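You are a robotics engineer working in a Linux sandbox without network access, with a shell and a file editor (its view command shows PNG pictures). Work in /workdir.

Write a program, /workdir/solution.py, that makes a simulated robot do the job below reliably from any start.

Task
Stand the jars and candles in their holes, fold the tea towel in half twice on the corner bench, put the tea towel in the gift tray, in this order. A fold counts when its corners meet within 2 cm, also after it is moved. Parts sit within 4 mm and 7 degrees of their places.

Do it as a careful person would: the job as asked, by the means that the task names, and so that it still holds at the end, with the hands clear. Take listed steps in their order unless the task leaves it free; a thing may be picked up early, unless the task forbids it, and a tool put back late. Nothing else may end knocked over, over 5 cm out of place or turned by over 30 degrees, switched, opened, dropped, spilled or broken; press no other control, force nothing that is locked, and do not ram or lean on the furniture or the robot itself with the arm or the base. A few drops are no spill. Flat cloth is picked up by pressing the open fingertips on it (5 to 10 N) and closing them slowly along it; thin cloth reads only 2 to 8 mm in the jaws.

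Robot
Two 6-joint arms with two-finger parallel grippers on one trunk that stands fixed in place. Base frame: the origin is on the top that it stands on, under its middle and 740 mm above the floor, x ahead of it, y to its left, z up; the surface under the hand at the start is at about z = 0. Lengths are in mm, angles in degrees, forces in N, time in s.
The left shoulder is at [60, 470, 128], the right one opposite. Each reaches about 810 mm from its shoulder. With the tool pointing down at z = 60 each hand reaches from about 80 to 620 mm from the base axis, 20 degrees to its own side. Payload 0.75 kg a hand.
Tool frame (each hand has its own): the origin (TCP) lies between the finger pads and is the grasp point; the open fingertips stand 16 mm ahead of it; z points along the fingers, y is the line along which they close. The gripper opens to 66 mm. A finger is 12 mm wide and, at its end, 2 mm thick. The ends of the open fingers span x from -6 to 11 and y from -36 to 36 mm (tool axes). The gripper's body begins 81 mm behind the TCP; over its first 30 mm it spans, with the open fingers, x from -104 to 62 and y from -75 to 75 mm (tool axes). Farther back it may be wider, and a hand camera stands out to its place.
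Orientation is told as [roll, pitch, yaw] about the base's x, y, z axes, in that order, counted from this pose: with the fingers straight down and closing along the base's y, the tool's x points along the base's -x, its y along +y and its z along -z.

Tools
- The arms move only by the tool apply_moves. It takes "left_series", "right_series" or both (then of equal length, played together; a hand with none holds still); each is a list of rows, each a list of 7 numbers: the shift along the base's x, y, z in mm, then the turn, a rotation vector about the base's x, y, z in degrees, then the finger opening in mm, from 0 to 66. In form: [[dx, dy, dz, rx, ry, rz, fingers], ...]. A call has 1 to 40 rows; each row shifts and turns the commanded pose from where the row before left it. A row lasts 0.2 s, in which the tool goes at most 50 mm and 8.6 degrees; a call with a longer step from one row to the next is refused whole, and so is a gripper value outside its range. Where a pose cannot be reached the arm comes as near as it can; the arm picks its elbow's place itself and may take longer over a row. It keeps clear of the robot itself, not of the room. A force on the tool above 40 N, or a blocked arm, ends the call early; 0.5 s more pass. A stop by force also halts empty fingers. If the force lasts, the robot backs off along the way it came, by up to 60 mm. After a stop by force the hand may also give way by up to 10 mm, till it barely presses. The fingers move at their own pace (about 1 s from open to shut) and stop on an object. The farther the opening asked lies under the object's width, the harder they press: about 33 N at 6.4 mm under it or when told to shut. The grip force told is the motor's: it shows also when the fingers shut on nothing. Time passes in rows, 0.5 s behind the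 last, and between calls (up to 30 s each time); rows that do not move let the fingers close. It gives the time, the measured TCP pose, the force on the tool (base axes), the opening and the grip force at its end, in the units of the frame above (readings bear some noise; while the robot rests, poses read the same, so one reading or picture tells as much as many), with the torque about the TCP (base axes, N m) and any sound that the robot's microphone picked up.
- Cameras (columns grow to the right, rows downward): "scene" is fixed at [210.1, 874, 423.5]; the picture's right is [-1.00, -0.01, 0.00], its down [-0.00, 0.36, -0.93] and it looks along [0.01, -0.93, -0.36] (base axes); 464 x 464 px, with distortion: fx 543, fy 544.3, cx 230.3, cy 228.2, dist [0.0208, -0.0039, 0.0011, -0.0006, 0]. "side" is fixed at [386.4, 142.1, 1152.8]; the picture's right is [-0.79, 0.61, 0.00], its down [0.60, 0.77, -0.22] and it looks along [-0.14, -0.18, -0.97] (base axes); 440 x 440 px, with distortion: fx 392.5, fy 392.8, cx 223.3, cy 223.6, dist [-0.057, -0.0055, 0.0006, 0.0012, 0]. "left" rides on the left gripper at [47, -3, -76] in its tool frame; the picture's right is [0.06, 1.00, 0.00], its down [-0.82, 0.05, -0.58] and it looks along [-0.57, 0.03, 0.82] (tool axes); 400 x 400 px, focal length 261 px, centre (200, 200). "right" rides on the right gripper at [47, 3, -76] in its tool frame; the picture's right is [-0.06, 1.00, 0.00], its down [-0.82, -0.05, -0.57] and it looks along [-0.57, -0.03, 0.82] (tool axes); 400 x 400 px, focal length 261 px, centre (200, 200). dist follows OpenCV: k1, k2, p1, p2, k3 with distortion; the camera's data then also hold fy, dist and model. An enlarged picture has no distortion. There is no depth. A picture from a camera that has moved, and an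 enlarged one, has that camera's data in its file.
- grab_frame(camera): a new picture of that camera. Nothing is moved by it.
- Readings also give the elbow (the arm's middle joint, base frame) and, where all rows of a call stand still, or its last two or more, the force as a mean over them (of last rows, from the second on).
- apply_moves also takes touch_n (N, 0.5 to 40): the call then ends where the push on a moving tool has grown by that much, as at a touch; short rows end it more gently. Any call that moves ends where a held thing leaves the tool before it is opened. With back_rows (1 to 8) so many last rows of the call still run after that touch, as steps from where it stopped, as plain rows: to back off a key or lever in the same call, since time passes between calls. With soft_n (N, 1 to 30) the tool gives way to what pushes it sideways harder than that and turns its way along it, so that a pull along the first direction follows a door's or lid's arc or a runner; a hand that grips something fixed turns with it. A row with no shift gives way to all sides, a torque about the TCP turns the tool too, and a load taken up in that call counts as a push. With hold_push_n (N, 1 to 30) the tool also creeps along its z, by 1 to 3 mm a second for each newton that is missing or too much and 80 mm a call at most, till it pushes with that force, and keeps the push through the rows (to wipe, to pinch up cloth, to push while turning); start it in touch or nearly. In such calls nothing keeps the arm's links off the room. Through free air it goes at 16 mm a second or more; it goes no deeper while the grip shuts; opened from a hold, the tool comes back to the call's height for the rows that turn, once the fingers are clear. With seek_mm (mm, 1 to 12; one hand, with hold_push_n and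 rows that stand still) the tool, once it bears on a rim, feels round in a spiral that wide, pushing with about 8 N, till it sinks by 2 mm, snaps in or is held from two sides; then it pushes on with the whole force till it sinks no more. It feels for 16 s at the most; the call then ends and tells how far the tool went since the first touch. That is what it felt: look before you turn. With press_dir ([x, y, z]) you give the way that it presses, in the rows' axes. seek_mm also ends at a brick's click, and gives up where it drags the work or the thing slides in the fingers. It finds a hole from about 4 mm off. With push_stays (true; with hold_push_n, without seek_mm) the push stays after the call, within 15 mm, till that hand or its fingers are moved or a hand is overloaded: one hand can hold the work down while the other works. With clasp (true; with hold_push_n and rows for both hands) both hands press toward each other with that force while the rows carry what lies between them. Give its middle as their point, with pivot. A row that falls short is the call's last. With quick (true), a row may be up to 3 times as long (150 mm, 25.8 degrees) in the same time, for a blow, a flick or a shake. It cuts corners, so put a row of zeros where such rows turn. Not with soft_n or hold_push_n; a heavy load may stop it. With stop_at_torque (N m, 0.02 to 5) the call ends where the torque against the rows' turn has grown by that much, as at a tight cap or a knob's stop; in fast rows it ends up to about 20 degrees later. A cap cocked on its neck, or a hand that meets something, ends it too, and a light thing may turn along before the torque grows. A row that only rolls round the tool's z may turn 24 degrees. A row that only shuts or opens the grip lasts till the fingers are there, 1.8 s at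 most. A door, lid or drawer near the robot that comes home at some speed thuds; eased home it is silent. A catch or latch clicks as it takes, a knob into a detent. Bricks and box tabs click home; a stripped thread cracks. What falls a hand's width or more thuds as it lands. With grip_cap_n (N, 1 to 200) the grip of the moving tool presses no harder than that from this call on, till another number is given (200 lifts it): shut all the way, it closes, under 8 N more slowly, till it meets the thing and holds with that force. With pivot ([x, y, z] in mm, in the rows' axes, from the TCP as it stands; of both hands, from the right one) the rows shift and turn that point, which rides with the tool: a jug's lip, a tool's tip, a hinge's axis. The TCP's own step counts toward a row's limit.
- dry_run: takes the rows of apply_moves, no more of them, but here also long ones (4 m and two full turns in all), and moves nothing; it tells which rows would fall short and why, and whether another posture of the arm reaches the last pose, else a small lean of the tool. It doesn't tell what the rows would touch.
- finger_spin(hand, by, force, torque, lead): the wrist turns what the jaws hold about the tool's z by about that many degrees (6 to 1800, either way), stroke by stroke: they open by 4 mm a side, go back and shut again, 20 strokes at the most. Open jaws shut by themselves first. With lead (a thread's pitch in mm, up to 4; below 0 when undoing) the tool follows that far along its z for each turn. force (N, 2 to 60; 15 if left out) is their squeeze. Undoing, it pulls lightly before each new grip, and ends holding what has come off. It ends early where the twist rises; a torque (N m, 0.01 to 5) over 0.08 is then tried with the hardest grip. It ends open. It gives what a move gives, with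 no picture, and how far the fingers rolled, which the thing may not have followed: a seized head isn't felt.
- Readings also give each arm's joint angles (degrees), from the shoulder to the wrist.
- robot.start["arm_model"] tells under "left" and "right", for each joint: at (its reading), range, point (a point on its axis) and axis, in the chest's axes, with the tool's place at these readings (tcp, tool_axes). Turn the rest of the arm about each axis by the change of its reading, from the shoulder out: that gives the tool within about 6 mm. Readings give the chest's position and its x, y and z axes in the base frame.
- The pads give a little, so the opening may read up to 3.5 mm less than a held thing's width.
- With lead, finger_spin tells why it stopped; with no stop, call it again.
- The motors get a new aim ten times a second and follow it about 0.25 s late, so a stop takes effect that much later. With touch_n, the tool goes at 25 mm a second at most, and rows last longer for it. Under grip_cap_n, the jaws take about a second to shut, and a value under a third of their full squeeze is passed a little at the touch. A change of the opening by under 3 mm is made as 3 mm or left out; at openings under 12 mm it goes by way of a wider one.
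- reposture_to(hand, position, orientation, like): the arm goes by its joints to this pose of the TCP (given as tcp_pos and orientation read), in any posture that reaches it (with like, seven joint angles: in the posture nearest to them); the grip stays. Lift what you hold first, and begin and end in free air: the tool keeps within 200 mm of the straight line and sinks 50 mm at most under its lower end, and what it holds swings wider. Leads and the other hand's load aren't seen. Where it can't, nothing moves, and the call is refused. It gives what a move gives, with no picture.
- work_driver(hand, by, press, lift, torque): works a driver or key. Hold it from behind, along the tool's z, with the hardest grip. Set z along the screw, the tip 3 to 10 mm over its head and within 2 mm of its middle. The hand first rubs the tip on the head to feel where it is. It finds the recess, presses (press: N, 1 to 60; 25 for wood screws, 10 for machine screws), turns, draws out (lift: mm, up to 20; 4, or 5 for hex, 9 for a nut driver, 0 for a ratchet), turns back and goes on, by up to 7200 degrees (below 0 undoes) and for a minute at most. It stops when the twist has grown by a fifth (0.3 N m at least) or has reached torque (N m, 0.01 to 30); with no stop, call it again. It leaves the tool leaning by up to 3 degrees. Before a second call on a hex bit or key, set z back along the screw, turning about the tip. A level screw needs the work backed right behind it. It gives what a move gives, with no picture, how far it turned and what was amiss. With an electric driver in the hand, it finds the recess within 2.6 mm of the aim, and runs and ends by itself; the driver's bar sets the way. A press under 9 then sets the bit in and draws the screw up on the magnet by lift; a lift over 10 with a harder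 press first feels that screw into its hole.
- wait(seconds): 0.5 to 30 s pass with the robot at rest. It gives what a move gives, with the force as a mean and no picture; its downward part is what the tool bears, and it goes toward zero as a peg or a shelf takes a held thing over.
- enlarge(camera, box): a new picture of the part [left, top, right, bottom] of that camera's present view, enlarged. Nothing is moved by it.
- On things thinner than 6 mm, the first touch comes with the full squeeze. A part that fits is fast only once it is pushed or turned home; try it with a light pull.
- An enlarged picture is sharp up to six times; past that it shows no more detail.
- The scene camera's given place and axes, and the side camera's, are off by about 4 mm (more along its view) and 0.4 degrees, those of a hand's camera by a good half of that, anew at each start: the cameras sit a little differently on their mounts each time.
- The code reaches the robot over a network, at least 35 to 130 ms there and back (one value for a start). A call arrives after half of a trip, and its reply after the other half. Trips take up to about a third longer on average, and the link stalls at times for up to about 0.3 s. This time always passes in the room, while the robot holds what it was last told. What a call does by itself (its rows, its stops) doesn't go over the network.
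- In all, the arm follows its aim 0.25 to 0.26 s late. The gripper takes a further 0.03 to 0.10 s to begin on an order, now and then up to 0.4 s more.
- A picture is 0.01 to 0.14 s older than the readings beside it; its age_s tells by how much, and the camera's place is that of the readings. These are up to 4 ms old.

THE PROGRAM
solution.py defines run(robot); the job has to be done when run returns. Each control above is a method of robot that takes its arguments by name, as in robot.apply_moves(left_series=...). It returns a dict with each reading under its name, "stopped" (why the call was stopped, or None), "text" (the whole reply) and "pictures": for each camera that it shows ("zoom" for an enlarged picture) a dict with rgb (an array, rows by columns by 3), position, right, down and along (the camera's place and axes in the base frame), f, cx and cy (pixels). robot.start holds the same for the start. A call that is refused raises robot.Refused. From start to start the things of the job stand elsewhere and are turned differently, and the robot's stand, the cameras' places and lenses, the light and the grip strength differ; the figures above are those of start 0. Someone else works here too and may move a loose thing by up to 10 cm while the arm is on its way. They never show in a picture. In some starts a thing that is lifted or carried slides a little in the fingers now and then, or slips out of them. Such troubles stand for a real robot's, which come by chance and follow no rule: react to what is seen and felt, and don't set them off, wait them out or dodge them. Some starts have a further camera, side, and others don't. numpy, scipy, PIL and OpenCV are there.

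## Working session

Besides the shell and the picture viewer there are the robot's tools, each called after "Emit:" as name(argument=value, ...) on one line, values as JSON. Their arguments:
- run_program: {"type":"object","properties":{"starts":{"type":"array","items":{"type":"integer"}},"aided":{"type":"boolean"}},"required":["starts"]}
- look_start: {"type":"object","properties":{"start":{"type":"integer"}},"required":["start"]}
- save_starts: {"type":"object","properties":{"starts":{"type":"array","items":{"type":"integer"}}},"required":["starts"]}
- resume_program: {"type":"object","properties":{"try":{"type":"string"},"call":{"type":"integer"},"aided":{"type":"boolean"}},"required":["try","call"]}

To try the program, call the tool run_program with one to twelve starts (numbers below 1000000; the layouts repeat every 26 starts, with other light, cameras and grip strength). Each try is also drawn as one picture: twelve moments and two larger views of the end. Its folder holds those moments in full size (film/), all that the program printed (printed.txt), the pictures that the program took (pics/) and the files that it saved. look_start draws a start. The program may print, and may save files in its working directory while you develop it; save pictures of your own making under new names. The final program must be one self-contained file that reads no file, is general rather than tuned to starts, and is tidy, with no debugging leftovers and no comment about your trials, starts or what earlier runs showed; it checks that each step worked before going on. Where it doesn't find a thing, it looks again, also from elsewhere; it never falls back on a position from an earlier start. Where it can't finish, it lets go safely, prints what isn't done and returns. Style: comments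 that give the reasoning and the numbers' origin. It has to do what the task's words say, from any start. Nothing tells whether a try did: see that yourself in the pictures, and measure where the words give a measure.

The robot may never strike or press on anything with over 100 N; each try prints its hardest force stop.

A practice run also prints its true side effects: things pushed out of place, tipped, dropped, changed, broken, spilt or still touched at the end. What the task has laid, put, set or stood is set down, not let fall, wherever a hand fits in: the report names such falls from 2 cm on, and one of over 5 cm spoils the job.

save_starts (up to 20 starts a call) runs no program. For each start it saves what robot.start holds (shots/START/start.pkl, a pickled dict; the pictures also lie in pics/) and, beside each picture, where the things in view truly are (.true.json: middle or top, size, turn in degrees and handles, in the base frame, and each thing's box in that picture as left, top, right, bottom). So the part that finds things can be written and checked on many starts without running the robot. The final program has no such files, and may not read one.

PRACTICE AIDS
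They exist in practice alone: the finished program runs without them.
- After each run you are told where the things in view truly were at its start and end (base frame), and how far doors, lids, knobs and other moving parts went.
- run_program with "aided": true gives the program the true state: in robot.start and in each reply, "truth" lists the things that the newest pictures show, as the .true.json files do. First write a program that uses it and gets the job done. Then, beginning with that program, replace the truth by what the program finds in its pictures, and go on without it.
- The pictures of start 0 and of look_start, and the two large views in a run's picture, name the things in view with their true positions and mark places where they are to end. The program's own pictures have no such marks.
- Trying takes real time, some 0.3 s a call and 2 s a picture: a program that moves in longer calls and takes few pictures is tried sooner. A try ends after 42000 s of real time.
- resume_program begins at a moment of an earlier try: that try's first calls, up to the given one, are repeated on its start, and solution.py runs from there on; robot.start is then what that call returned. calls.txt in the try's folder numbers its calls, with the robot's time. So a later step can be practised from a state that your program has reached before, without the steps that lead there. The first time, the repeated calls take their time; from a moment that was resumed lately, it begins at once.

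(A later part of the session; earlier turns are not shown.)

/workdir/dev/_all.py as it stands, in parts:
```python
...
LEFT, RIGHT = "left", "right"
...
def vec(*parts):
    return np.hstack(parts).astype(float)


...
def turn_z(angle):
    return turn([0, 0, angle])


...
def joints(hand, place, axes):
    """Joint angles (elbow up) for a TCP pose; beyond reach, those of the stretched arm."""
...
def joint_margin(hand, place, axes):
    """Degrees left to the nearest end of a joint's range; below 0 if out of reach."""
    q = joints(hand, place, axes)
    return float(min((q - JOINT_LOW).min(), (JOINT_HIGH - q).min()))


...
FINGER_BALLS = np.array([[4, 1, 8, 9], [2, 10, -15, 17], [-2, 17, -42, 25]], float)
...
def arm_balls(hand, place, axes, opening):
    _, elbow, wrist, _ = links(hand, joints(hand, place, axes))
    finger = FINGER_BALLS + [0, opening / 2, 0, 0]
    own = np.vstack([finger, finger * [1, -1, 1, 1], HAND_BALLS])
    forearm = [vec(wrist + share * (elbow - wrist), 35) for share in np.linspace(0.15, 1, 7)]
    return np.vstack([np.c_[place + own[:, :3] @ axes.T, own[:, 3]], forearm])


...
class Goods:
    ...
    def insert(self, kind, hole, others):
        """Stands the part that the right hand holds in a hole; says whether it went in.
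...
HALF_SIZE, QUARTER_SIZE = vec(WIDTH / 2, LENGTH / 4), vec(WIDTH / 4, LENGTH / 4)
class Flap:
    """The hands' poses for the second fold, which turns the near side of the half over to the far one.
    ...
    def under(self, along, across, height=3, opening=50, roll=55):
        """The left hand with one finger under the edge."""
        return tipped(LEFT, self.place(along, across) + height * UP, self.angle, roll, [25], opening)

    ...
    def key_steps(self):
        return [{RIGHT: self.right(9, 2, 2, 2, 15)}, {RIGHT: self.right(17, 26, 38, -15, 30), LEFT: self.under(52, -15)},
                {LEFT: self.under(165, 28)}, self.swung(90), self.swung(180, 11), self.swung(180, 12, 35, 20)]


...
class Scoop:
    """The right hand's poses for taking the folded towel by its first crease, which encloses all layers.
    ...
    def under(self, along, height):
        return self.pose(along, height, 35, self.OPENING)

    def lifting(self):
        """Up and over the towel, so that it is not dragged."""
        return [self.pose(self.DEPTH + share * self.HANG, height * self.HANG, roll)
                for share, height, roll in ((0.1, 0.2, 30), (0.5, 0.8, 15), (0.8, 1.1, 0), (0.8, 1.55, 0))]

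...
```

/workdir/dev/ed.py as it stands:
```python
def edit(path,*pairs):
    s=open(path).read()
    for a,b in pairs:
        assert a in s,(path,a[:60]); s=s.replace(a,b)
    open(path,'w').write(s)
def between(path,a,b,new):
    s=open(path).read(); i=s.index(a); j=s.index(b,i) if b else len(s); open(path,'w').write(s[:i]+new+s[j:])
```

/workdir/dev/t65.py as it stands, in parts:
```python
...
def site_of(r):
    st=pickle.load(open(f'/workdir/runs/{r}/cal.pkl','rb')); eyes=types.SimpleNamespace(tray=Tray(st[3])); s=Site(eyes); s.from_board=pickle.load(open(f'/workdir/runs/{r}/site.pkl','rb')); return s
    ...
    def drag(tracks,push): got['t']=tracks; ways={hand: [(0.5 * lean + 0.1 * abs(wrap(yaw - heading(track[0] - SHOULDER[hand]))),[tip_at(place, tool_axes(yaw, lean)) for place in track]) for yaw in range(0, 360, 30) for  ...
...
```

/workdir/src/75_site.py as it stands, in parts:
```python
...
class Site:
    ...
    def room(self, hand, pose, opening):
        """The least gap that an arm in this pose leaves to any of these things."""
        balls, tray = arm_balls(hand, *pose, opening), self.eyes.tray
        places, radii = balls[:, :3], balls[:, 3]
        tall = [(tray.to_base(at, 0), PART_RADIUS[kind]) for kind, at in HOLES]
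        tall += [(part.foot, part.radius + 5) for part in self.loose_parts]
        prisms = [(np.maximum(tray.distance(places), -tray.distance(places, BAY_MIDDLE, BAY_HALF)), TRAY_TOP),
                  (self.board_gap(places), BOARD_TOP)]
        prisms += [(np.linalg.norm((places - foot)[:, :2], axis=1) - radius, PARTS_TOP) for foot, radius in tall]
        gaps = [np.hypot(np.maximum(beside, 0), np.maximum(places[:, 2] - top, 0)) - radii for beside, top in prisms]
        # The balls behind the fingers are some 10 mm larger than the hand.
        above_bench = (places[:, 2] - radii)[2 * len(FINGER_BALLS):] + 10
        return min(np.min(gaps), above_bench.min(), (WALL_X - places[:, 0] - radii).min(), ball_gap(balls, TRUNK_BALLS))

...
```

```bash
cd /workdir && cat src/85_fold.py src/88_stow.py exp/base.py exp/k4.py
```

```text
# ---------------------------------------------------------------- folding

# Half the size of the towel after one fold and after two: across the stripes, and along them.
HALF_SIZE, QUARTER_SIZE = vec(WIDTH / 2, LENGTH / 4), vec(WIDTH / 4, LENGTH / 4)


class Flap:
    """The hands' poses for the second fold, which turns the near side of the half over to the far one.

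    `place` tells where the cloth lies that is so far along from the crease and across from the near
    edge; `angle` points across. The fingers are rolled toward the cloth that hangs from them."""

    # How far along, and how deep, each hand holds the edge.
    GRIPS = {LEFT: (165, 28), RIGHT: (9, 20)}

    def __init__(self, place, angle):
        self.place, self.angle = place, angle

    def right(self, along, across, height, roll, lean=25):
        return tipped(RIGHT, self.place(along, across) + height * UP, self.angle, roll, [lean])

    def under(self, along, across, height=3, opening=50, roll=55):
        """The left hand with one finger under the edge."""
        return tipped(LEFT, self.place(along, across) + height * UP, self.angle, roll, [25], opening)

    def swung(self, angle, height=None, beyond=0, opening=0):
        """Both hands with the edge swung over by that angle. The cloth's bend takes 18 mm off the way."""
        poses = {}
        for hand, first_roll, last_lean in ((LEFT, 45, 30), (RIGHT, 10, 35)):
            along, depth = self.GRIPS[hand]
            start, end = self.place(along, depth), self.place(along, WIDTH - depth)
            out, up, _ = toward(angle)
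            place = start + (1 - out) / 2 * (end - start) + (beyond - 18 * angle / 180) * toward(self.angle)
            poses[hand] = tipped(hand, place + (height or 10 + 0.4 * up * norm(end - start)) * UP, self.angle,
                                 np.interp(angle, (0, 90, 180), (first_roll, 0, -32)),
                                 np.interp(angle, (0, 180), (25, last_lean)) + np.arange(0, 19, 2), opening)
        return poses

    def key_steps(self):
        return [{RIGHT: self.right(9, 2, 2, 2, 15)}, {RIGHT: self.right(17, 26, 38, -15, 30), LEFT: self.under(52, -15)},
                {LEFT: self.under(165, 28)}, self.swung(90), self.swung(180, 11), self.swung(180, 12, 35, 20)]


class Folder(Spreader):
    """Folds the flat towel twice."""

    def fold_across(self, layer):
        """The first fold: hangs the towel from its middle line and lays it down toward the robot.

        The near half comes to lie below."""
        u = LENGTH / 2 + 1
        edges = {hand: layer.at(u, SIDE[hand] * WIDTH / 2) for hand in HANDS}
        poses = self.take_up({hand: self.edge_grips(edges[hand], -SIDE[hand] * layer.v) for hand in HANDS}, again=0)
        if not poses:
            return None
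        spans = {hand: (0, self.held_span(hand, poses[hand], edges[hand])) for hand in HANDS}
        start = (layer.at(u, 0) - self.lane_middle) @ toward(self.lane_angle)
        pose = lambda place, roll=0: self.facing_poses(place, self.lane_angle, spans, roll)
        # The hems first trail along the bench, so that no corner tucks under. The fingers end tipped
        # toward the cloth, so that the ridge in them is laid flat too.
        laying = lambda middle: [pose(middle + along * toward(self.lane_angle) + height * UP, roll) for along, height, roll in (
            (180, 215, 0), (178, 186, 0), (135, 169, 0), (95, 156, 0), (62, 136, 0), (30, 108, 0), (-15, 62, 0),
            (-50, 30, 20), (-80, 14, 45), (-103, 36, 45))]
        middles = [self.in_lane(along, across) for along in range(-95, 46, 10) for across in range(-24, 25, 6)]
        costs = self.site.crowding(middles, self.lane_angle + 90, HALF_SIZE + [6, 10]) + [
            0.01 * norm(middle - self.in_lane(-25, 0)) for middle in middles]
        middle = cheapest(middles, costs, lambda middle: self.site.lack(laying(middle)[-3:], 24))
        steps = laying(middle)
        self.carry([pose(self.in_lane(start, 0, 150)), pose(self.in_lane(start, 0, 215)), steps[0]], speed=110, rest=4)
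        self.carry(steps[1:-1], speed=100)
        self.body.fingers(HANDS, [24])
        self.carry([steps[-1], pose(middle - 103 * toward(self.lane_angle) + 100 * UP, 10)], speed=100)
        return middle

    def measure_half(self, middle, angle):
        """The half that should lie there, with its open end to the left of `angle`."""
        picture = self.look_over(LEFT, rectangle(middle, angle, HALF_SIZE + 20, 3))
        top = top_layer(Cloth([picture], 4.0), toward(angle - 90))
        return top and Half(top, picture)

    def slide_to(self, half, start, goal, handles):
        """Presses both hands on the folded towel and draws it from one pose to another."""
        way = self.site.way_for(half, start, goal, handles)
        # The fingers part a little as they go, which keeps the cloth between them taut.
        return self.drag({hand: [middle + turn_z(angle) @ (handle + 5 * i / len(way) * unit(handle)) + 3 * UP
                                 for i, (middle, angle) in enumerate(way)] for hand, handle in handles.items()})

    def turn_half(self, half):
        """Turns the half so that a stripe faces the robot, at a place where the hands can fold it."""
        poses = [(vec(x, y, 0), angle) for x in range(270, 371, 10) for y in range(-20, 221, 10) for angle in range(-30, 31, 10)]
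        costs = [self.site.crowding(middle, angle, HALF_SIZE + [0, 15]) + 0.03 * abs(angle) + 0.01 * norm(middle - [315, 70, 0])
                 for middle, angle in poses]

        def lack(pose):
            place = lambda along, across: pose[0] + turn_z(pose[1]) @ vec(vec(across, along) - HALF_SIZE, 0)
            return self.site.lack(Flap(place, pose[1]).key_steps(), 40)

        goal = cheapest(poses, costs, lack)
        # At these corners the fingers pull most of the cloth after them, and push little ahead.
        handles = {hand: SIDE[hand] * vec(-100, 62, 0) for hand in HANDS}
        return goal if self.slide_to(HALF_SIZE, (half.middle, half.top.angle + 90), goal, handles) else None

    def nudge(self, anchor, out, stroke):
        """Pins the lower layer at `anchor` with one fingertip while the other draws the top layer toward it."""
        first, axis = 16 + stroke, np.cross(UP, out)
        # The pinning fingertip stays 2 mm lower, by the thickness of the top layer.
        tilt = lambda opening: np.degrees(2 / (opening + 2))
        ways = [(abs(lean), [tip_at(anchor - (first / 2 + 1) * out + 2 * UP, turn(tilt(first) * axis) @ tool_axes(heading(out) + side, lean))])
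                for side in (90, -90) for lean in range(-30, 31, 10)]
        for hand in HANDS:
            paths, short = self.site.best_ways({hand: ways}, first)
            if short < 4:
                self.touch_down({hand: paths[hand][0]}, first, 6)
                rows = [vec(2 * out, (tilt(opening) - tilt(opening + 4)) * axis, opening).tolist() for opening in range(first - 4, 15, -4)]
                self.body.apply({hand: rows + [[0] * 6 + [16]]}, hold_push_n=6)
                self.lift_off([hand])
                return

    def square_up(self, half):
        """Slides the top layer's corners onto those of the lower one; gives the half as it then lies."""
        for _ in range(7):
            top = half.top
            # Each entry: a gap, the place of the top layer's edge 30 mm from that corner, and the way out.
            gaps = [(half.side_gap[side], top.at(30, side * WIDTH / 2), side * top.v) for side in (1, -1)]
            gaps += [(half.end_gap[side], top.at(0, side * (WIDTH / 2 - 30)), -top.u) for side in (1, -1)]
            gap, edge, out = max(gaps, key=lambda entry: np.nan_to_num(entry[0]))
            if gap < 7:
                break
            self.nudge(edge + min(gap - 3, 16) * out, out, int(np.clip(4 * round((gap - 2) / 4), 4, 12)))
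            half = self.measure_half(half.middle, top.angle + 90)
        return half

    def fold_over(self, half):
        """The second fold: takes the near edge at both ends and turns it over; says whether both hands held it.

        The right hand sweeps the edge up at the crease, where the layers are one. That opens
        the way for a finger of the left hand, which runs along under both layers to the corner."""
        body, top = self.body, half.top
        crease = np.nan_to_num(half.crease[-1], nan=LENGTH / 2)
        flap = Flap(lambda along, across: top.at(crease - along, across - WIDTH / 2), top.angle + 90)
        self.touch_down({RIGHT: flap.right(9, 2, 2, 2.15, 15)}, 40, 6)
        openings = [*range(40, 11, -4), 0]
        if body.apply({RIGHT: [vec(top.v * (before - opening) / 2, 0, 0, 0, opening).tolist()
                               for before, opening in zip(openings, openings[1:])]}, hold_push_n=6):
            body.fingers([RIGHT], [0, 0])
        if self.empty([RIGHT]):
            self.let_go([RIGHT])
            return False
        self.carry([{RIGHT: flap.right(17, 26, 38, -15, 30)}], speed=80)
        body.travel({LEFT: flap.under(100, -25, 50)}, opening=50, height=100)
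        self.carry([{LEFT: flap.under(52, -15, 14)}])
        body.settle({LEFT: flap.under(52, -15)}, speed=60)
        self.carry([{LEFT: flap.under(52, 30)}], speed=60)
        self.carry([{LEFT: flap.under(110, 30), RIGHT: flap.right(9, 20, 20, 10)}], speed=60, rest=0)
        self.carry([{LEFT: flap.under(165, 28)}], speed=60)
        for opening, roll in ((40, 53), (30, 50), (20, 47), (12, 45), (0, 45)):
            self.carry([{LEFT: flap.under(165, 28, 5, opening, roll)}], opening=opening, rest=0)
        body.fingers([LEFT], [0, 0])
        if self.empty(HANDS):
            self.let_go(HANDS)
            return False
        self.carry([flap.swung(angle) for angle in range(15, 151, 15)], speed=100, rest=0)
        self.carry([flap.swung(165), flap.swung(180, 11)], speed=60)
        self.carry([flap.swung(180, 11, 0, 20)], opening=20)
        self.carry([flap.swung(180, 12, 35, 20), flap.swung(180, 70, 40, 20)], speed=50)
        return True


# ---------------------------------------------------------------- putting the towel in the tray

class Scoop:
    """The right hand's poses for taking the folded towel by its first crease, which encloses all layers.

    `edge` is the middle of that crease and `angle` points from there along the towel. `side` is
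    the way the hand faces, which stays so till it lets go."""

    DEPTH, OPENING = 30, 30
    HANG = LENGTH / 2 - DEPTH

    def __init__(self, edge, angle, side):
        self.edge, self.angle, self.side = edge, angle, side

    def pose(self, along, height, roll, opening=0):
        place = self.edge + along * toward(self.angle) + height * UP
        outward = np.sign(toward(self.angle - 90 * self.side) @ (place - SHOULDER[RIGHT]))
        return {RIGHT: tipped(RIGHT, place, self.angle, roll, outward * np.arange(0, 41, 5), opening, self.side)}

    def under(self, along, height):
        return self.pose(along, height, 35, self.OPENING)

    def lifting(self):
        """Up and over the towel, so that it is not dragged."""
        return [self.pose(self.DEPTH + share * self.HANG, height * self.HANG, roll)
                for share, height, roll in ((0.1, 0.2, 30), (0.5, 0.8, 15), (0.8, 1.1, 0), (0.8, 1.55, 0))]

    def laying(self):
        """Down till the open end trails, and back to lay the crease at `edge`."""
        return [self.pose(self.DEPTH + share * self.HANG, TRAY_FLOOR + height * self.HANG, roll) for share, height, roll in (
            (1.0, 1.55, 0), (1.0, 1.04, 0), (0.75, 0.92, 0), (0.5, 0.75, 10), (0.3, 0.52, 20), (0.12, 0.25, 30), (0, 0.08, 30))]

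    def leaving(self):
        return [self.pose(self.DEPTH - 12, 32, 30), self.pose(self.DEPTH - 35, 90, 20)]


class Packer(Folder):
    """Carries the folded towel into the tray's bay."""

    def measure_quarter(self, middle, angle, hand=LEFT, height=6.0):
        """The folded towel that should lie there, with its open end to the left of `angle`."""
        picture = self.look_over(hand, rectangle(middle, angle, QUARTER_SIZE + 30, 3))
        cloth = Cloth([picture], height)
        return Quarter(cloth, picture, angle) if cloth.mask.any() else None

    def bay_scoop(self, side):
        """The better of the two ways round in which the towel fits the bay, and how far it falls short."""
        tray = self.eyes.tray
        scoops = [Scoop(tray.to_base(BAY_MIDDLE, 0) - LENGTH / 4 * toward(angle), angle, side)
                  for angle in (tray.pose[2], tray.pose[2] + 180)]
        return min(((scoop, self.site.lack(scoop.laying() + scoop.leaving(), 10)) for scoop in scoops), key=lambda entry: entry[1])

    def anchor_ways(self, middle, angle):
        """Ways for the left hand to hold the open end down."""
        place = middle + turn_z(angle) @ vec(-20, 50, 7)
        return [(0.2 * lean, [tip_at(place, tool_axes(yaw, lean))]) for yaw in range(-120, 1, 30) for lean in (20, 35)]

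    def take_quarter(self, quarter):
        """Slides a finger under the crease and grips all layers; gives the scoop, or None."""
        def scoop_at(middle, angle, side):
            return Scoop(middle - LENGTH / 4 * toward(angle + 90), angle + 90, side)

        def lack(choice):
            scoop = scoop_at(*choice)
            return self.site.lack([scoop.under(-15, 0), scoop.under(30, 4), *scoop.lifting()], 30) + in_bay[choice[2]]

        in_bay = {side: self.bay_scoop(side)[1] for side in (1, -1)}
        choices = [(quarter.middle + [x, y, 0], quarter.angle + turned, side) for x in range(-160, 41, 20)
                   for y in range(-60, 101, 20) for turned in (-30, -15, 0, 15, 30) for side in (1, -1)]
        costs = [0.5 * self.site.crowding(middle, angle, QUARTER_SIZE) + 3 * (moved > 0) + 0.02 * moved
                 for middle, angle, _ in choices for moved in [norm(middle - quarter.middle) + 2 * abs(angle - quarter.angle)]]
        middle, angle, side = cheapest(choices, costs, lack)
        if norm(middle - quarter.middle) + abs(angle - quarter.angle) > 0:
            self.slide_to(QUARTER_SIZE, (quarter.middle, quarter.angle), (middle, angle),
                          {hand: vec(0, 72 * SIDE[hand], 0) for hand in HANDS})
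            quarter = self.measure_quarter(middle, angle)
        body, scoop = self.body, Scoop(quarter.crease, quarter.angle + 90, side)
        inside = scoop.under(scoop.DEPTH, 4)[RIGHT]
        paths, _ = self.site.best_ways({LEFT: self.anchor_ways(quarter.middle, quarter.angle), RIGHT: [(0, [inside])]}, 10)
        self.touch_down({LEFT: paths[LEFT][0]}, 0, 4)
        pressing = dict(hold_push_n=3, press_dir=[0, 0, -1])
        body.travel(scoop.under(-15, 50), opening=scoop.OPENING, height=100)
        self.carry([scoop.under(-15, 12)], speed=100)
        self.carry([scoop.under(-15, -1)], speed=40, bearing=True)
        body.fingers([RIGHT], [scoop.OPENING] * 2, **pressing)
        body.shift({RIGHT: (15 + scoop.DEPTH) * toward(scoop.angle)}, rows=8, **pressing)
        self.carry([{RIGHT: inside}], speed=60, rest=0, bearing=True)
        # The jaws shut about the lower finger.
        down = -np.sign(inside[1][2, 1]) * inside[1][:, 1]
        body.apply({RIGHT: [vec(down * scoop.OPENING / 6, 0, 0, 0, scoop.OPENING * left / 3).tolist() for left in (2, 1, 0)]
                    + [[0] * 7] * 2}, bearing=True)
        self.lift_off([LEFT], 60)
        body.park([LEFT])
        return scoop

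    def lay_in_bay(self, scoop):
        body, bay = self.body, self.bay_scoop(scoop.side)[0]
        self.carry(scoop.lifting(), speed=100)
        steps = bay.laying()
        body.travel(steps[0], speed=140, rest=4)
        self.carry(steps[1:], speed=90)
        body.fingers([RIGHT], [24])
        self.carry(bay.leaving(), speed=60)
        return bay
def startno(): return int(os.getcwd().split('start')[-1])
def setup(robot,cal=None):
    global S,b,e,L,R
    S=Spy(robot); b=Body(S); L,R=b.arm[LEFT],b.arm[RIGHT]
    if cal is None:
        e=Eyes(b); survey_arms(b,e); save_cal(); return
    st=pickle.load(open('/workdir/shots/0/start.pkl','rb'))
    e=Eyes.__new__(Eyes); e.body,e.robot=b,S; e.survey=Survey(b); _f=type('F',(),{'start':st}); e.room=Eyes(Body(_f)).room
    e.mount,e.tint,e.survey.covariance,tp,terms=pickle.load(open(f'/workdir/runs/{cal}_start{startno()}/cal.pkl','rb'))[:5]
    e.survey.tray=Tray(tp); S.start=dict(S.start); S.start['pictures']={h:st['pictures'][h] for h in HANDS}
    for h in HANDS: b.arm[h].bias.terms=terms[h]
    save_cal()
def save_cal():
    pickle.dump((e.mount,e.tint,e.survey.covariance,e.tray.pose,{h:b.arm[h].bias.terms for h in HANDS}),open(f'cal.pkl','wb'))
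def keep(pic):
    pickle.dump(dict(hand=pic.hand,lens=(pic.lens.place,pic.lens.axes,pic.lens.focal,pic.lens.centre),tool=pic.tool,opening=b.arm[pic.hand].opening,tint=pic.tint,truth=S.truth),open(f'k{S.np:03d}.pkl','wb')); pic.n=S.np; return pic
_look=Eyes.look
Eyes.look=lambda self,*a,**k: keep(_look(self,*a,**k))
def note(*a):
    with open('notes.txt','a') as f: print(f'#{S.n} t{S.clock:.0f}',*a,file=f)
def truth_line():
    try: C=S.corners()
    except Exception: return ''
    return ' '.join('(%d,%d,%d)'%tuple(c) for c in C)+' gaps '+str([int(norm(C[i]-C[j])) for i,j in((0,1),(3,2),(0,3),(1,2),(0,2),(1,3))])
_clook=ClothHands.look
def clook(self,*a,**k):
    c=_clook(self,*a,**k); note('LOOK',[p.n for p in c.pictures],truth_line()); return c
ClothHands.look=clook
def short(v):
    if isinstance(v,dict): return '{'+', '.join(f'{str(k)[0]}:{short(x)}' for k,x in v.items())+'}'
    if isinstance(v,(list,tuple)): return '['+short(v[0])+('..' if len(v)>2 else ',')+short(v[-1])+']' if len(v)>1 else '['+''.join(map(short,v))+']'
    if isinstance(v,np.ndarray): return '' if v.ndim>1 else '('+','.join('%.0f'%x for x in v)+')' if v.ndim else '%.1f'%v
    if isinstance(v,float): return '%.1f'%v
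    if isinstance(v,Corner): return f'C{v.side}{short(v.at(0))}L{v.length:.0f}'
    if isinstance(v,Half): return 'Half'+short(v.middle)+'a%.0f '%v.top.angle+' '.join(k[0]+'%.0f/%.0f'%(getattr(v,k)[1],getattr(v,k)[-1]) for k in ('end_gap','side_gap','crease'))
    if isinstance(v,Layer): return f'Layer{short(v.origin)}a{v.angle:.1f}n{len(v.own)}'
    return str(v) if isinstance(v,(int,str,bool,np.bool_,type(None))) else type(v).__name__
def spy(cls,*names):
    for name in names:
        def make(f,name=name):
            def g(self,*a,**k):
                r=f(self,*a,**k); note(name,*map(short,a),'->',short(r),'open',L.opening,R.opening); return r
            return g
        setattr(cls,name,make(getattr(cls,name)))
_apply=Body.apply
def apply_(self,*a,**k):
    r=_apply(self,*a,**k)
    if r: note('STOP',r[:90])
    return r
Body.apply=apply_
_mh=Folder.measure_half
def mh(self,*a):
    r=_mh(self,*a); note('HALF',[S.np],short(r),truth_line()); return r
Folder.measure_half=mh
spy(Packer,'take_quarter','lay_in_bay'); spy(Spreader,'push_aside')
_mq=Packer.measure_quarter
def mq(self,*a):
    r=_mq(self,*a); note('QUARTER',[S.np],r and (short(r.middle),int(r.angle),int(r.width),int(r.length),round(r.fill,2)),truth_line()); return r
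Packer.measure_quarter=mq
_bw=Site.best_ways
def bw(self,*a):
    r=_bw(self,*a)
    if r[1]>0.5: note('SHORT',list(a[0]),'%.0f'%r[1],[(int(joint_margin(h,*p[0])),int(min(self.room(h,q,a[1]) for q in p))) for h,p in r[0].items()])
    return r
Site.best_ways=bw
def keep_site(): save_cal(); pickle.dump(t.site.from_board,open('site.pkl','wb'))
def begin(robot,cal=None):
    global t,g
    setup(robot,cal); t=Packer(b,e); g=Goods(b,e)
    if cal: t.site.from_board=pickle.load(open(f'/workdir/runs/{cal}_start{startno()}/site.pkl','rb')); t.site.board=t.site.from_board<0; t.lane_middle,t.lane_angle,t.lane_gap=t.site.lane(); keep_site(); return
    p=g.view(*BOARD_VIEWS[0]); t.site.notice(p); t.site.loose_parts=standing_parts(p); t.lane_middle,t.lane_angle,t.lane_gap=t.site.lane()
    t.survey(); note('GAP',t.lane_gap)
    if t.lane_gap<18: t.push_aside(RIGHT,e.tray.to_base(vec(0,0),TRAY_FLOOR),12); locate_tray(b,e)
    cloth=t.clear_tray(); g.choose_handover(lambda q:np.minimum(t.room(q),cloth.distance(q))); note('HANDOVER',g.handover)
    try: g.stand_all(); t.site.loose_parts=[]
    except Trouble as x: note('TROUBLE',x)
    t.survey(); note('PARTS DONE; GAP',t.lane_gap)
    if t.lane_gap<30: t.push_aside(LEFT,t.site.board_middle,4)
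    keep_site()
def run(robot):
    try:
        begin(robot)
        for k in range(3):
            layer=t.spread(); note('FLAT',short(layer),t.lane_middle,t.lane_angle,t.lane_gap); keep_site()
            m=t.fold_across(layer)
            if m is None: continue
            half=t.measure_half(m,t.lane_angle-90)
            if half and all(not abs(c-196)>10 for c in half.crease.values()): break
        else: raise Trouble('no half')
        goal=t.turn_half(half)
        half=t.square_up(t.measure_half(*goal))
        for k in range(2):
            if t.fold_over(half): break
            half=t.measure_half(*goal)
        else: raise Trouble('no quarter')
        q=t.measure_quarter(half.top.at(LENGTH/4,WIDTH/4),half.top.angle+90)
        bay=t.lay_in_bay(t.take_quarter(q))
        t.measure_quarter(e.tray.to_base(BAY_MIDDLE,0),bay.angle-90,RIGHT,12.0)
    except Trouble as x: note('TROUBLE',x); print(x)
```

```bash
cd /workdir && cat src/70_cloth_sight.py src/72_stack_sight.py; cat dev/t68.py dev/t65.py dev/tail.sh dev/build.py
```

```text
# ---------------------------------------------------------------- seeing the towel

# The towel and its print, measured in pictures: a stripe along each long edge, and six columns
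# of three trees between them, which all point across the towel the same way.
LENGTH, WIDTH = 390.0, 270.0
STRIPE_INSET, STRIPE_WIDTH = 18.6, 10.0
TREE_COLUMNS, TREE_ROWS = 32.5 + 65.0 * np.arange(6), -68.5 + 66.0 * np.arange(3)
HALF_TREE = np.array([[26, 0], [11, 8.7], [10.4, 4.4], [-1, 12.3], [-1.7, 6.9], [-13.8, 16], [-13.7, 3.3], [-19, 3.1]])
TREE = np.vstack([HALF_TREE, HALF_TREE[:0:-1] * [1, -1]])
TREE_AREA = 665.0


def pieces(mask, least):
    """The mask's connected pieces of at least that many cells, largest first."""
    count, labels, stats, _ = cv2.connectedComponentsWithStats(mask.astype(np.uint8), connectivity=8)
    return [labels == i for i in sorted(range(1, count), key=lambda i: -stats[i, 4]) if stats[i, 4] >= least]


def distance_to(mask):
    return cv2.distanceTransform((~mask).astype(np.uint8), cv2.DIST_L2, 5)


def border(mask):
    """The cells along the mask's longest outline, anticlockwise."""
    return max(cv2.findContours(mask.astype(np.uint8), cv2.RETR_EXTERNAL, cv2.CHAIN_APPROX_NONE)[0], key=len)[::-1, 0]


def smooth_mean(image, weight, sigma):
    """The weighted mean around each cell; worked out at an eighth of the size, for speed."""
    small = lambda full: blur(cv2.resize(full.astype(np.float32), None, fx=1 / 8, fy=1 / 8,
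                                         interpolation=cv2.INTER_AREA), sigma / 8)
    return cv2.resize(small(image * weight) / (small(weight) + 1e-4), image.shape[::-1])


def cloth_colours(picture, plan, height):
    """Per cell: how white it is (0 on the bench, 1 on the towel), and whether it is red or green."""
    seen = plan.draw(picture.lens, shrink(picture.free, 2), height) > 0.99
    warmth, yellow, redness, light = (plan.draw(picture.lens, channel, height) for channel in (
        blur(picture.warmth, 0.6), picture.yellow, picture.redness, picture.light))
    red = seen & (yellow < -0.45) & (redness > 0.4) & (light > 14)
    green = seen & (yellow > 0.25) & (redness < -0.22) & (warmth < 0) & (light > 14)
    pale = seen & (abs(yellow) < 0.15) & (abs(warmth) < 0.25) & (light > 45)
    # White and bench differ little, and by the light: both are measured here, in and around the
    # print, from which hardly any white lies farther than 40 mm.
    away = distance_to((red | green) & (blur(pale, 12) > 0.3))
    plain = pale & (away > 40) & (abs(warmth) < 0.09)
    cooler = smooth_mean(warmth, plain & (warmth > smooth_mean(warmth, plain, 40) - 0.04), 40) - warmth
    white = pale & (away > 6) & (away < 12)
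    contrast = max(np.median(cooler[white]), 0.05) if white.sum() > 300 else 0.1
    # Both inks are dark in blue, and their true edge lies halfway down to that.
    blue = plan.draw(picture.lens, blur(picture.rgb[..., 2], 0.5), height)
    dark = seen & (blue < 0.62 * cv2.dilate(cv2.erode(blue, disc(1)), disc(7)))
    red, green = (shrink(ink, 2) | dark & grow(ink, 2) for ink in (red, green))
    return np.dstack([cooler / contrast * (pale & (away < 75)), red, green]), seen


class Cloth:
    """The towel from above, at 1 mm a cell.

    Each cell comes from the picture that shows it finest, or from the `favoured` hand's if that shows it."""

    plan = Plan((20, -620), (640, 480), 1.0)

    def __init__(self, pictures, height=2.0, favoured=None):
        colours, best = np.zeros(self.plan.shape + (3,), np.float32), np.zeros(self.plan.shape)
        for picture in pictures:
            if not hasattr(picture, "drawn"):
                offset = self.plan.points(height) - picture.lens.place
                drawn, seen = cloth_colours(picture, self.plan, height)
                picture.drawn = drawn, seen * picture.lens.focal * abs(offset[..., 2]) / (offset ** 2).sum(2)
            fineness = picture.drawn[1] * (100 if picture.hand == favoured else 1)
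            colours[fineness > best] = picture.drawn[0][fineness > best]
            best = np.maximum(best, fineness)
        self.pictures = pictures
        self.seen = best > 0
        self.whiteness, red, green = colours[..., 0], colours[..., 1] > 0, colours[..., 2] > 0
        white = grow(shrink(self.whiteness > 0.5, 1), 1)
        ink = (red | green) & grow(white, 20)
        whole = pieces(grow(shrink(shrink(grow(white | ink, 5), 5), 2), 2), 2000)
        whole = max(whole, key=lambda piece: min((piece & ink).sum(), (piece & white).sum()), default=white & False)
        self.mask = ndimage.binary_fill_holes(whole)
        self.red, self.ink = red & grow(self.mask, 2), ink & grow(self.mask, 2)

    def at(self, mask, points):
        return sample(mask.astype(np.float32), self.plan.cell(points))

    def distance(self, points):
        return sample(distance_to(self.mask), self.plan.cell(points), 200.0)

    @property
    def middle(self):
        return vec(self.plan.xy[self.mask].mean(0), 0)

    @property
    def rim(self):
        return raised(self.plan.place(border(self.mask)), 0)

    def farthest_from(self, place):
        rim = self.rim
        return rim[np.linalg.norm(rim - place, axis=1).argmax()]

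    @property
    def span(self):
        end = self.farthest_from(self.middle)
        return norm(self.farthest_from(end) - end)

    @property
    def whole(self):
        return self.mask.any() and not (grow(self.mask, 5) & ~self.seen).any()

    def stripes(self):
        """The red that has smooth sides, as a tree has not, or is longer than a tree."""
        found = np.zeros_like(self.red)
        for piece in pieces(self.red, 150):
            cells = np.argwhere(piece).astype(np.float32)
            _, sides, _ = cv2.minAreaRect(cells)
            thick = distance_to(~piece).max()
            if max(sides) > 58 or (max(sides) > 26 and thick < 8 and len(cells) > 1.45 * thick * max(sides)):
                found |= piece
        return found

    def trees(self):
        """Place and heading of each tree that shows whole and undistorted, so on flat cloth."""
        stencil = Plan((-45, -45), (45, 45), 0.5)
        shape = cv2.fillPoly(np.zeros(stencil.shape, np.float32), [stencil.cell(TREE).round().astype(np.int32)], 1)
        found = []
        for piece in pieces(self.ink, 0.7 * TREE_AREA):
            points = self.plan.xy[piece]
            if len(points) > 1.5 * TREE_AREA:
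                continue
            middle = points.mean(0)
            inside = lambda angle: sample(shape, stencil.cell((points - middle) @ turn_z(angle)[:2, :2])).sum()
            angle = max(range(0, 360, 6), key=inside)
            angle = max(range(angle - 4, angle + 5), key=inside)
            if inside(angle) > 0.7 * (len(points) + TREE_AREA - inside(angle)):
                found.append((vec(middle, 0), angle))
        return found

    def trace_stripe(self, start, way):
        """The stripe's middle line in steps of 5 mm, as far as it is even and nearly straight."""
        line, offsets, red = [start], np.arange(-12, 12.1, 0.5), self.red.astype(np.float32)
        while len(line) < LENGTH / 5:
            ahead, across = line[-1] + 5 * way, np.cross(UP, way)
            runs, _ = ndimage.label(sample(red, self.plan.cell(ahead + offsets[:, None] * across)) > 0.5)
            run = offsets[runs == runs[len(runs) // 2]]
            if not runs[len(runs) // 2] or abs(np.ptp(run) - STRIPE_WIDTH) > 3.5 or abs(run.mean()) > 2:
                break
            line.append(ahead + run.mean() * across)
            way = unit(2 * way + unit(line[-1] - line[max(len(line) - 4, 0)]))
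        return np.array(line)

    def stripe_lines(self):
        """The middle lines of the even stretches of stripe."""
        red, lines = self.plan.xy[self.red], []
        seeds = self.plan.xy[self.stripes() & (abs(distance_to(~self.red) - STRIPE_WIDTH / 2) < 1.2)]
        while len(seeds):
            seed = seeds[len(seeds) // 2]
            near = red[np.linalg.norm(red - seed, axis=1) < 14]
            start, way = vec(near.mean(0), 0), vec(np.linalg.eigh(np.cov(near.T))[1][:, 1], 0)
            line = np.vstack([self.trace_stripe(start, -way)[:0:-1], self.trace_stripe(start, way)])
            seeds = seeds[np.linalg.norm(seeds[:, None] - np.vstack([seed, line[:, :2]]), axis=2).min(1) > 8]
            if len(line) > 6:
                lines.append(line)
        return lines

    def reach(self, start, way):
        """How far the cloth goes on from `start`."""
        on_cloth = self.at(self.mask, start + np.arange(0, 150, 0.5)[:, None] * way) > 0.5
        return 0.5 * np.cumprod(on_cloth).sum()

    def corners(self):
        """The ends of those stripes that have their hem open beside them and run out at the outline."""
        found = []
        for whole, order, side in product(self.stripe_lines(), (1, -1), (1, -1)):
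            line = whole[::order]
            ways = ndimage.uniform_filter1d(np.gradient(line, axis=0), 5, axis=0, mode="nearest") / 5
            cloth = lambda inward: self.at(self.mask, line + inward * side * np.cross(UP, ways)) > 0.5
            hem_open = np.convolve(cloth(-10) & cloth(24) & ~cloth(-26), np.ones(4), "valid") == 4
            if hem_open.any():
                first = hem_open.argmax()
                behind = [self.reach(line[first] + inward * side * np.cross(UP, ways[first]), -ways[first])
                          for inward in (-10, 0, 20, 40)]
                square = behind[1] < 22 and abs(behind[0] - behind[1]) < 6
                start = behind[1] if square else max(behind)
                if start < 90:
                    found.append(Corner(line[first:], start, side, square))
        return found


class Corner:
    """A corner with its stripe, which lies open from `start` to `length` mm from the towel's end.

    `side` is 1 if the towel lies to the left of that stripe, else -1."""

    def __init__(self, line, start, side, square):
        self.line, self.start, self.side, self.square = line, start, side, square
        self.run = start + vec(0, np.cumsum(np.linalg.norm(np.diff(line, axis=0), axis=1)))
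        self.length = self.run[-1]
        self.merit = min(self.length - start, 110) - 0.5 * start + 30 * square

    def on_line(self, u):
        return vec([np.interp(u, self.run, column) for column in self.line.T])

    def way(self, u=0.0):
        u = min(max(u, self.start + 15), self.length - 15)
        return unit(self.on_line(u + 15) - self.on_line(u - 15))

    def at(self, u, inward=0.0):
        way = self.way(u)
        return self.on_line(u) + min(u - self.start, 0) * way + inward * self.side * np.cross(UP, way)


def open_corners(cloth):
    """The corners that either hand sees; raised cloth hides some of them from the other one."""
    found = [corner for hand in HANDS for corner in Cloth(cloth.pictures, favoured=hand).corners()]
    found.sort(key=lambda corner: -corner.merit)
    return [corner for i, corner in enumerate(found)
            if all(norm(corner.at(0) - better.at(0)) > 25 or corner.side != better.side for better in found[:i])]


class Layer:
    """A flat stretch of the towel in its own measures: u from one end, v from its middle line."""

    def __init__(self, own, places):
        self.own, self.places = own, places
        a, b = own - own.mean(0), (places - places.mean(0))[:, :2]
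        self.angle = heading(((a * b).sum(), (a[:, 0] * b[:, 1] - a[:, 1] * b[:, 0]).sum()))
        self.u, self.v = toward(self.angle), toward(self.angle + 90)
        # The weave shears by a few degrees; that is allowed for as far as the trees tell of it.
        rigid = np.array([self.u, self.v])
        self.weave = rigid + np.linalg.solve(a.T @ a + 2000 * np.eye(2), a.T @ (raised(b, 0) - a @ rigid))
        self.origin = places.mean(0) - own.mean(0) @ self.weave
        self.misfit = places - self.origin - own @ self.weave

    def counted_from(self, u):
        return Layer(self.own - [u, 0], self.places)

    def at(self, u, v):
        """Where that point of the cloth lies, going mostly by the trees nearest to it."""
        own = np.stack(np.broadcast_arrays(u, v), -1)
        weights = (((own[..., None, :] - self.own) ** 2).sum(-1) + 30 ** 2) ** -2.0
        return self.origin + own @ self.weave + weights @ self.misfit / weights.sum(-1)[..., None]


def top_layer(cloth, way):
    """The largest set of trees that stand as printed, as a layer whose u runs most nearly along `way`.

    Its first column is taken for the towel's first."""
    trees = cloth.trees()
    places = np.array([place for place, _ in trees])
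    pitch = vec(np.diff(TREE_COLUMNS)[0], np.diff(TREE_ROWS)[0])
    best = []
    for first, (_, angle) in enumerate(trees):
        alike = np.array([abs(wrap(other - angle)) < 15 for _, other in trees])
        grid, across = {first: np.zeros(2)}, angle
        # Grown from tree to neighbouring tree, so that a slight bend does not add up.
        for _ in range(6):
            for known, new in product(list(grid), np.flatnonzero(alike)):
                step = (places[new] - places[known]) @ np.array([toward(across - 90), toward(across)]).T
                cells = np.round(step / pitch)
                if new not in grid and abs(cells).max() == 1 and norm(step - cells * pitch) < 6 + 2 * (len(grid) < 2):
                    grid[new] = grid[known] + cells
            if len(grid) > 1:
                across = Layer(np.array(list(grid.values())) * pitch, places[list(grid)]).angle + 90
        best = max(best, list(grid.items()), key=len)
    if len(best) < 2:
        return None
    cells, places = np.array([cell for _, cell in best]), places[[index for index, _ in best]]
    cells -= cells.min(0)
    if cells[:, 1].max() > 2:
        return None

    def stripes_shown(layer):
        return sum(cloth.at(cloth.red, layer.at(np.arange(10, 180, 5), side * (WIDTH / 2 - STRIPE_INSET))).mean()
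                   for side in (1, -1))

    sign = np.sign(Layer(cells * pitch, places).u @ way)
    us = TREE_COLUMNS[0] + (sign * cells[:, 0] - (sign * cells[:, 0]).min()) * pitch[0]
    return max((Layer(np.c_[us, sign * TREE_ROWS[cells[:, 1].astype(int) + row]], places)
                for row in range(3 - int(cells[:, 1].max()))), key=stripes_shown)


# ---------------------------------------------------------------- measuring the folded towel

def cloth_end(picture, starts, way):
    """How far toward `way` the cloth goes on from `starts`, which lie on white; layers below count too.

    The end is the outermost step down from white, in blue, in which bench, board and tray are all
    darker than the towel by a fifth or more. Shade is no such step, as it comes on slowly."""
    steps = np.arange(0, 56, 0.5)
    pixels = picture.lens.pixels(raised(starts[:, None] + steps[:, None] * way, 2.0))
    ends = []
    for blue in sample(blur(picture.rgb[..., 2], 0.7), pixels):
        white = np.percentile(blue[:12], 75)
        inner, outer = blue[:-8], ndimage.maximum_filter1d(blue, 7)[8:]
        falls = np.flatnonzero((inner > 0.85 * white) & (outer < 0.88 * inner))
        if len(falls):
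            last = max(falls[-1] - 3, 0)
            ends.append(steps[last + np.convolve(blue[last:last + 12], [-1, -1, 0, 1, 1], "valid").argmax() + 2])
    return float(np.median(ends)) if len(ends) > len(starts) / 2 else np.nan


class Half:
    """The towel folded once: its top layer, counted from the open end, and what shows of the one below.

    For each side (the sign of v), `end_gap` and `side_gap` tell how far the lower layer stands out
    at that corner, and `crease` at which u the fold lies."""

    def __init__(self, top, picture):
        self.top, self.end_gap, self.side_gap, self.crease = top, {}, {}, {}
        for side in (1, -1):
            # These lines run on white, to either side of the stripe.
            vs = side * vec(np.arange(95, 108, 2), 124, 126, 128)
            self.end_gap[side] = cloth_end(picture, top.at(12, vs), -top.u) - 12
            self.crease[side] = cloth_end(picture, top.at(175, vs), top.u) + 175
            self.side_gap[side] = cloth_end(picture, top.at(np.arange(10, 50, 3), side * 125), side * top.v) + 125 - WIDTH / 2
        self.middle = top.at(LENGTH / 4, 0)


class Quarter:
    """The towel folded twice, as the rectangle round its outline; its open end lies to the left of `angle`."""

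    def __init__(self, cloth, picture, near_angle):
        middle, size, angle = cv2.minAreaRect(cloth.rim[:, :2].astype(np.float32))
        quarters = round((near_angle - angle) / 90)
        self.middle, self.angle = vec(middle, 0), angle + 90 * quarters
        self.width, self.length = size[::-1] if quarters % 2 else size
        self.fill = cloth.mask.sum() / (self.width * self.length)
        inward = toward(self.angle + 90)
        self.crease = self.middle - cloth.reach(self.middle, -inward) * inward
from t65 import *
for r in ('089_start3','089_start7','089_start10','089_start15','089_start19','089_start24'):
    f=Packer.__new__(Packer); f.site=site_of(r); f.eyes=f.site.eyes
    print(r,f.eyes.tray.pose,[(s,int(f.bay_scoop(s)[0].angle),round(f.bay_scoop(s)[1],1)) for s in (1,-1)],[[round(f.site.lack([sc.under(-15,0),sc.under(30,4),*sc.lifting()],30),1) for sc in [Scoop(vec(400,y,0),90,s) for s in (1,-1)]] for y in (-50,40)])
from looks import *
import time,types
def site_of(r):
    st=pickle.load(open(f'/workdir/runs/{r}/cal.pkl','rb')); eyes=types.SimpleNamespace(tray=Tray(st[3])); s=Site(eyes); s.from_board=pickle.load(open(f'/workdir/runs/{r}/site.pkl','rb')); return s
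if __name__=='__main__':
  ims=[]
  for r,mid,ang in (('088_start7',(295,20),2),('088_start15',(300,0),0),('088_start19',(290,60),-2),('088_start24',(290,90),-6),('088_start10',(300,130),0)):
    f=Folder.__new__(Folder); f.site=site_of(r); got={}
    def drag(tracks,push): got['t']=tracks; ways={hand: [(0.5 * lean + 0.1 * abs(wrap(yaw - heading(track[0] - SHOULDER[hand]))),[tip_at(place, tool_axes(yaw, lean)) for place in track]) for yaw in range(0, 360, 30) for lean in (0, 15, 30)] for hand, track in tracks.items()}; got['short']=f.site.best_ways(ways,0)[1]; return True
    f.drag=drag; wf=f.site.way_for; f.site.way_for=lambda *a: got.setdefault('way',wf(*a))
    t0=time.time(); goal=f.turn_half(types.SimpleNamespace(middle=vec(mid,0),top=types.SimpleNamespace(angle=ang+180)))
    print(r,goal,'lack',f.site.lack(Flap(goal[0]-turn_z(goal[1])@vec(HALF_SIZE,0),goal[1]).key_steps(),40),'short',got['short'],'t %.1f'%(time.time()-t0),[int(f.site.gap(rectangle(m,a,HALF_SIZE,30)).min()) for m,a in got['way']])
    plan=Plan((0,-300),(640,400),2.0); g=f.site.gap(plan.points(0)); im=np.dstack([(g>0)*200+30]*3).astype(np.uint8)
    for m,a in got['way']: cv2.polylines(im,[plan.cell(m+raised(HALF_SIZE*[[1,1],[1,-1],[-1,-1],[-1,1]],0)@turn_z(a).T).astype(np.int32)],True,(200,0,0))
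    for h in HANDS: cv2.polylines(im,[plan.cell(np.array(got['t'][h])).astype(np.int32)],False,(0,0,255),2)
    ims.append(im[::-1])
  cv2.imwrite('/workdir/viz/a.png',np.hstack(ims))
#!/bin/bash
# tail.sh RUN [starts]: the notes after the parts
r=$1; shift; for d in $(ls -d /workdir/runs/${r}_start* | sort -V); do s=${d##*start}; if [ $# -gt 0 ] && ! echo " $* " | grep -q " $s "; then continue; fi; echo "== $s"; sed -n "/${FROM:-PARTS DONE}/,\$p" $d/notes.txt | sed 's/ open [0-9.]* [0-9.]*$/ &/; s/stopped in row/row/; s/Half([^ ]* e[^ ]* s[^ ]* c[^ ]* ->/->/' | cut -c1-${W:-170}; done
import sys,glob
# build.py [exp.py]: concatenates src parts (+ an experiment / the dev wrapper) into solution.py
parts=sorted(glob.glob('/workdir/src/*.py'))
txt=''.join(open(p).read() for p in parts)
for a in sys.argv[1:]:
    txt+="\n\nimport sys; sys.path.insert(0,'/workdir/dev')\nfrom devlib import *\n"+open(a).read()
open('/workdir/solution.py','w').write(txt)
compile(txt,'solution.py','exec')
```

```bash
cd /workdir && cat > dev/t69.py <<'EOF'
from t65 import *
site=site_of('089_start15')
def parts(hand,pose,opening):
    balls=arm_balls(hand,*pose,opening); z=(balls[:,2]-balls[:,3]); i=z[6:].argmin()+6
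    return round(z[i],1),i,np.round(balls[i]),round(joint_margin(hand,*pose),1)
place=lambda along,across: vec(315,70,0)+vec(vec(across,along)-HALF_SIZE,0)
for st in Flap(place,0).key_steps():
    print({h:parts(h,p,40) for h,p in st.items()})
for s in (1,-1):
    sc=Scoop(vec(400,40,0),90,s)
    for st in [sc.under(-15,0),sc.under(30,4),*sc.lifting()]:
        print(s,{h:parts(h,p,30) for h,p in st.items()})
EOF
cd dev && python3 t69.py
```

```text
{'right': (np.float64(53.5), np.int64(6), array([124., -29.,  91.,  38.]), 28.2)}
{'right': (np.float64(68.5), np.int64(7), array([281., -44., 107.,  38.]), 29.8), 'left': (np.float64(-8.1), np.int64(7), array([76., 51., 30., 38.]), 18.3)}
{'left': (np.float64(-8.1), np.int64(7), array([119., 164.,  30.,  38.]), 19.3)}
{'left': (np.float64(140.5), np.int64(10), array([306., 220., 159.,  18.]), 30.6), 'right': (np.float64(143.3), np.int64(10), array([ 306., -104.,  161.,   18.]), 34.4)}
{'left': (np.float64(16.5), np.int64(6), array([496., 171.,  54.,  38.]), 27.1), 'right': (np.float64(13.7), np.int64(7), array([502., -59.,  52.,  38.]), 14.8)}
{'left': (np.float64(23.3), np.int64(6), array([522., 171.,  61.,  38.]), 23.5), 'right': (np.float64(20.6), np.int64(7), array([528., -59.,  59.,  38.]), 9.7)}
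1 {'right': (np.float64(14.2), np.int64(7), array([414., -59.,  52.,  38.]), 25.5)}
1 {'right': (np.float64(18.2), np.int64(7), array([414., -14.,  56.,  38.]), 18.5)}
1 {'right': (np.float64(46.3), np.int64(7), array([414.,  -7.,  84.,  38.]), 16.5)}
1 {'right': (np.float64(166.9), np.int64(7), array([382.,  76., 205.,  38.]), -7.7)}
1 {'right': (np.float64(197.0), np.int64(21), array([ 179., -208.,  232.,   35.]), -7.7)}
1 {'right': (np.float64(219.2), np.int64(21), array([ 158., -209.,  254.,   35.]), -7.7)}
-1 {'right': (np.float64(14.2), np.int64(6), array([386., -59.,  52.,  38.]), 15.2)}
-1 {'right': (np.float64(18.2), np.int64(6), array([386., -14.,  56.,  38.]), 19.6)}
-1 {'right': (np.float64(46.3), np.int64(6), array([386.,  -7.,  84.,  38.]), 17.8)}
-1 {'right': (np.float64(166.2), np.int64(6), array([378.,  76., 204.,  38.]), -7.7)}
-1 {'right': (np.float64(196.3), np.int64(21), array([ 189., -212.,  231.,   35.]), -7.7)}
-1 {'right': (np.float64(210.3), np.int64(21), array([ 140., -199.,  245.,   35.]), -7.7)}
```

```bash
cd /workdir && python3 - <<'EOF'
import sys; sys.path.insert(0,'dev')
from ed import *
edit('src/75_site.py',("# The balls behind the fingers are some 10 mm larger than the hand.","# The balls behind the fingers are some 15 mm larger than the hand."),("[2 * len(FINGER_BALLS):] + 10","[2 * len(FINGER_BALLS):] + 15"))
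edit('src/88_stow.py',("((0.1, 0.2, 30), (0.5, 0.8, 15), (0.8, 1.1, 0), (0.8, 1.55, 0))","((0.1, 0.2, 30), (0.4, 0.7, 30), (0.55, 1.05, 25), (0.45, 1.5, 20))"))
edit('dev/t65.py',("def drag(tracks,push)","def drag(tracks,push=3)"),("Flap(goal[0]-turn_z(goal[1])@vec(HALF_SIZE,0),goal[1])","Flap(lambda along, across: goal[0] + turn_z(goal[1]) @ vec(vec(across, along) - HALF_SIZE, 0),goal[1])"))
EOF
cd dev && python3 t68.py && python3 t65.py
```

```text
089_start3 [ 382.28 -252.7   182.88] [(1, 182, 0), (-1, 182, 0)] [[np.float64(15.6), np.float64(17.9)], [9.7, 9.7]]
089_start7 [ 409.73 -372.68  275.11] [(1, 455, 0), (-1, 275, 0)] [[0, 0], [9.7, 9.7]]
089_start10 [ 360.87 -174.62  144.48] [(1, 144, 0), (-1, 324, 0)] [[np.float64(11.7), np.float64(12.0)], [np.float64(15.7), np.float64(15.4)]]
089_start15 [ 373.37 -459.96  246.92] [(1, 426, 0), (-1, 246, 0)] [[0, 0], [9.7, 9.7]]
089_start19 [ 346.88 -228.33  179.67] [(1, 179, 0), (-1, 179, 0)] [[np.float64(13.5), np.float64(14.3)], [np.float64(11.3), np.float64(11.4)]]
089_start24 [ 324.37 -204.78  238.26] [(1, 238, 0), (-1, 238, 0)] [[np.float64(29.4), np.float64(17.1)], [9.7, 9.7]]
088_start7 (array([340.,  50.,   0.]), 0) lack 0 short 0 t 2.3 [112, 112, 112, 112, 112, 112, 99, 91, 91, 93, 81, 77, 84, 108, 126, 136, 146, 144, 134, 124]
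088_start15 (array([350.,  30.,   0.]), 0) lack 0 short 0 t 2.1 [47, 57, 67, 67, 67, 67, 54, 45, 41, 40, 44, 54, 66, 83, 88, 96, 96, 86, 76, 66, 56]
088_start19 (array([350.,  50.,   0.]), 0) lack 0 short 6.74296677397932 t 2.0 [-30, -18, -17, -17, -17, -9, 4, 8, 17, 32, 28, 24, 19, 15, 15, 16, 16, 16, 16, 16, 16]
088_start24 (array([330., 100.,   0.]), -10) lack 0 short 4.716487787393461 t 1.9 [-23, -13, -11, -11, -3, 3, 10, 12, 11, 9, 12, 19, 24, 19, 11, 11, 11, 11, 11, 21]
088_start10 (array([330., 140.,   0.]), 0) lack 7.658235305837762 short 0 t 2.1 [-25, -18, -12, -1, -1, -1, 7, 15, 37, 45, 49, 49, 45, 37, 21, 9, 9, 4, 11, 2, 11]
```

```bash
cd /workdir && sed -i 's/vec(400,40,0)/vec(400,20,0)/' dev/t69.py && cd dev && python3 t69.py | tail -12 && python3 -c "
from t65 import *
sc=Scoop(vec(400,20,0),90,1)
for st in sc.lifting(): print(st[RIGHT][0].round(), joints(RIGHT,*st[RIGHT]).round())
"
```

```text
1 {'right': (np.float64(14.2), np.int64(7), array([414., -79.,  52.,  38.]), 28.3)}
1 {'right': (np.float64(18.2), np.int64(7), array([414., -34.,  56.,  38.]), 22.0)}
1 {'right': (np.float64(46.3), np.int64(7), array([414., -27.,  84.,  38.]), 20.8)}
1 {'right': (np.float64(129.7), np.int64(7), array([398.,  22., 168.,  38.]), 14.8)}
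1 {'right': (np.float64(194.9), np.int64(7), array([390.,  52., 233.,  38.]), -7.7)}
1 {'right': (np.float64(236.1), np.int64(21), array([ 197., -237.,  271.,   35.]), -7.7)}
-1 {'right': (np.float64(14.2), np.int64(6), array([386., -79.,  52.,  38.]), 11.4)}
-1 {'right': (np.float64(18.2), np.int64(6), array([386., -34.,  56.,  38.]), 20.3)}
-1 {'right': (np.float64(46.3), np.int64(6), array([386., -27.,  84.,  38.]), 21.9)}
-1 {'right': (np.float64(127.5), np.int64(6), array([378.,  24., 165.,  38.]), 8.4)}
-1 {'right': (np.float64(191.1), np.int64(6), array([371.,  54., 229.,  38.]), -7.7)}
-1 {'right': (np.float64(224.3), np.int64(21), array([ 155., -211.,  259.,   35.]), -7.7)}
[404.  58.  47.] [51. 46. 58. 23. 54. 41.]
[401. 108. 130.] [57. 51. 34.  8. 65. 59.]
[399. 134. 188.] [61. 57. 11. -2. 83. 64.]
[401. 119. 263.] [60. 51. 11.  1. 96. 62.]
```

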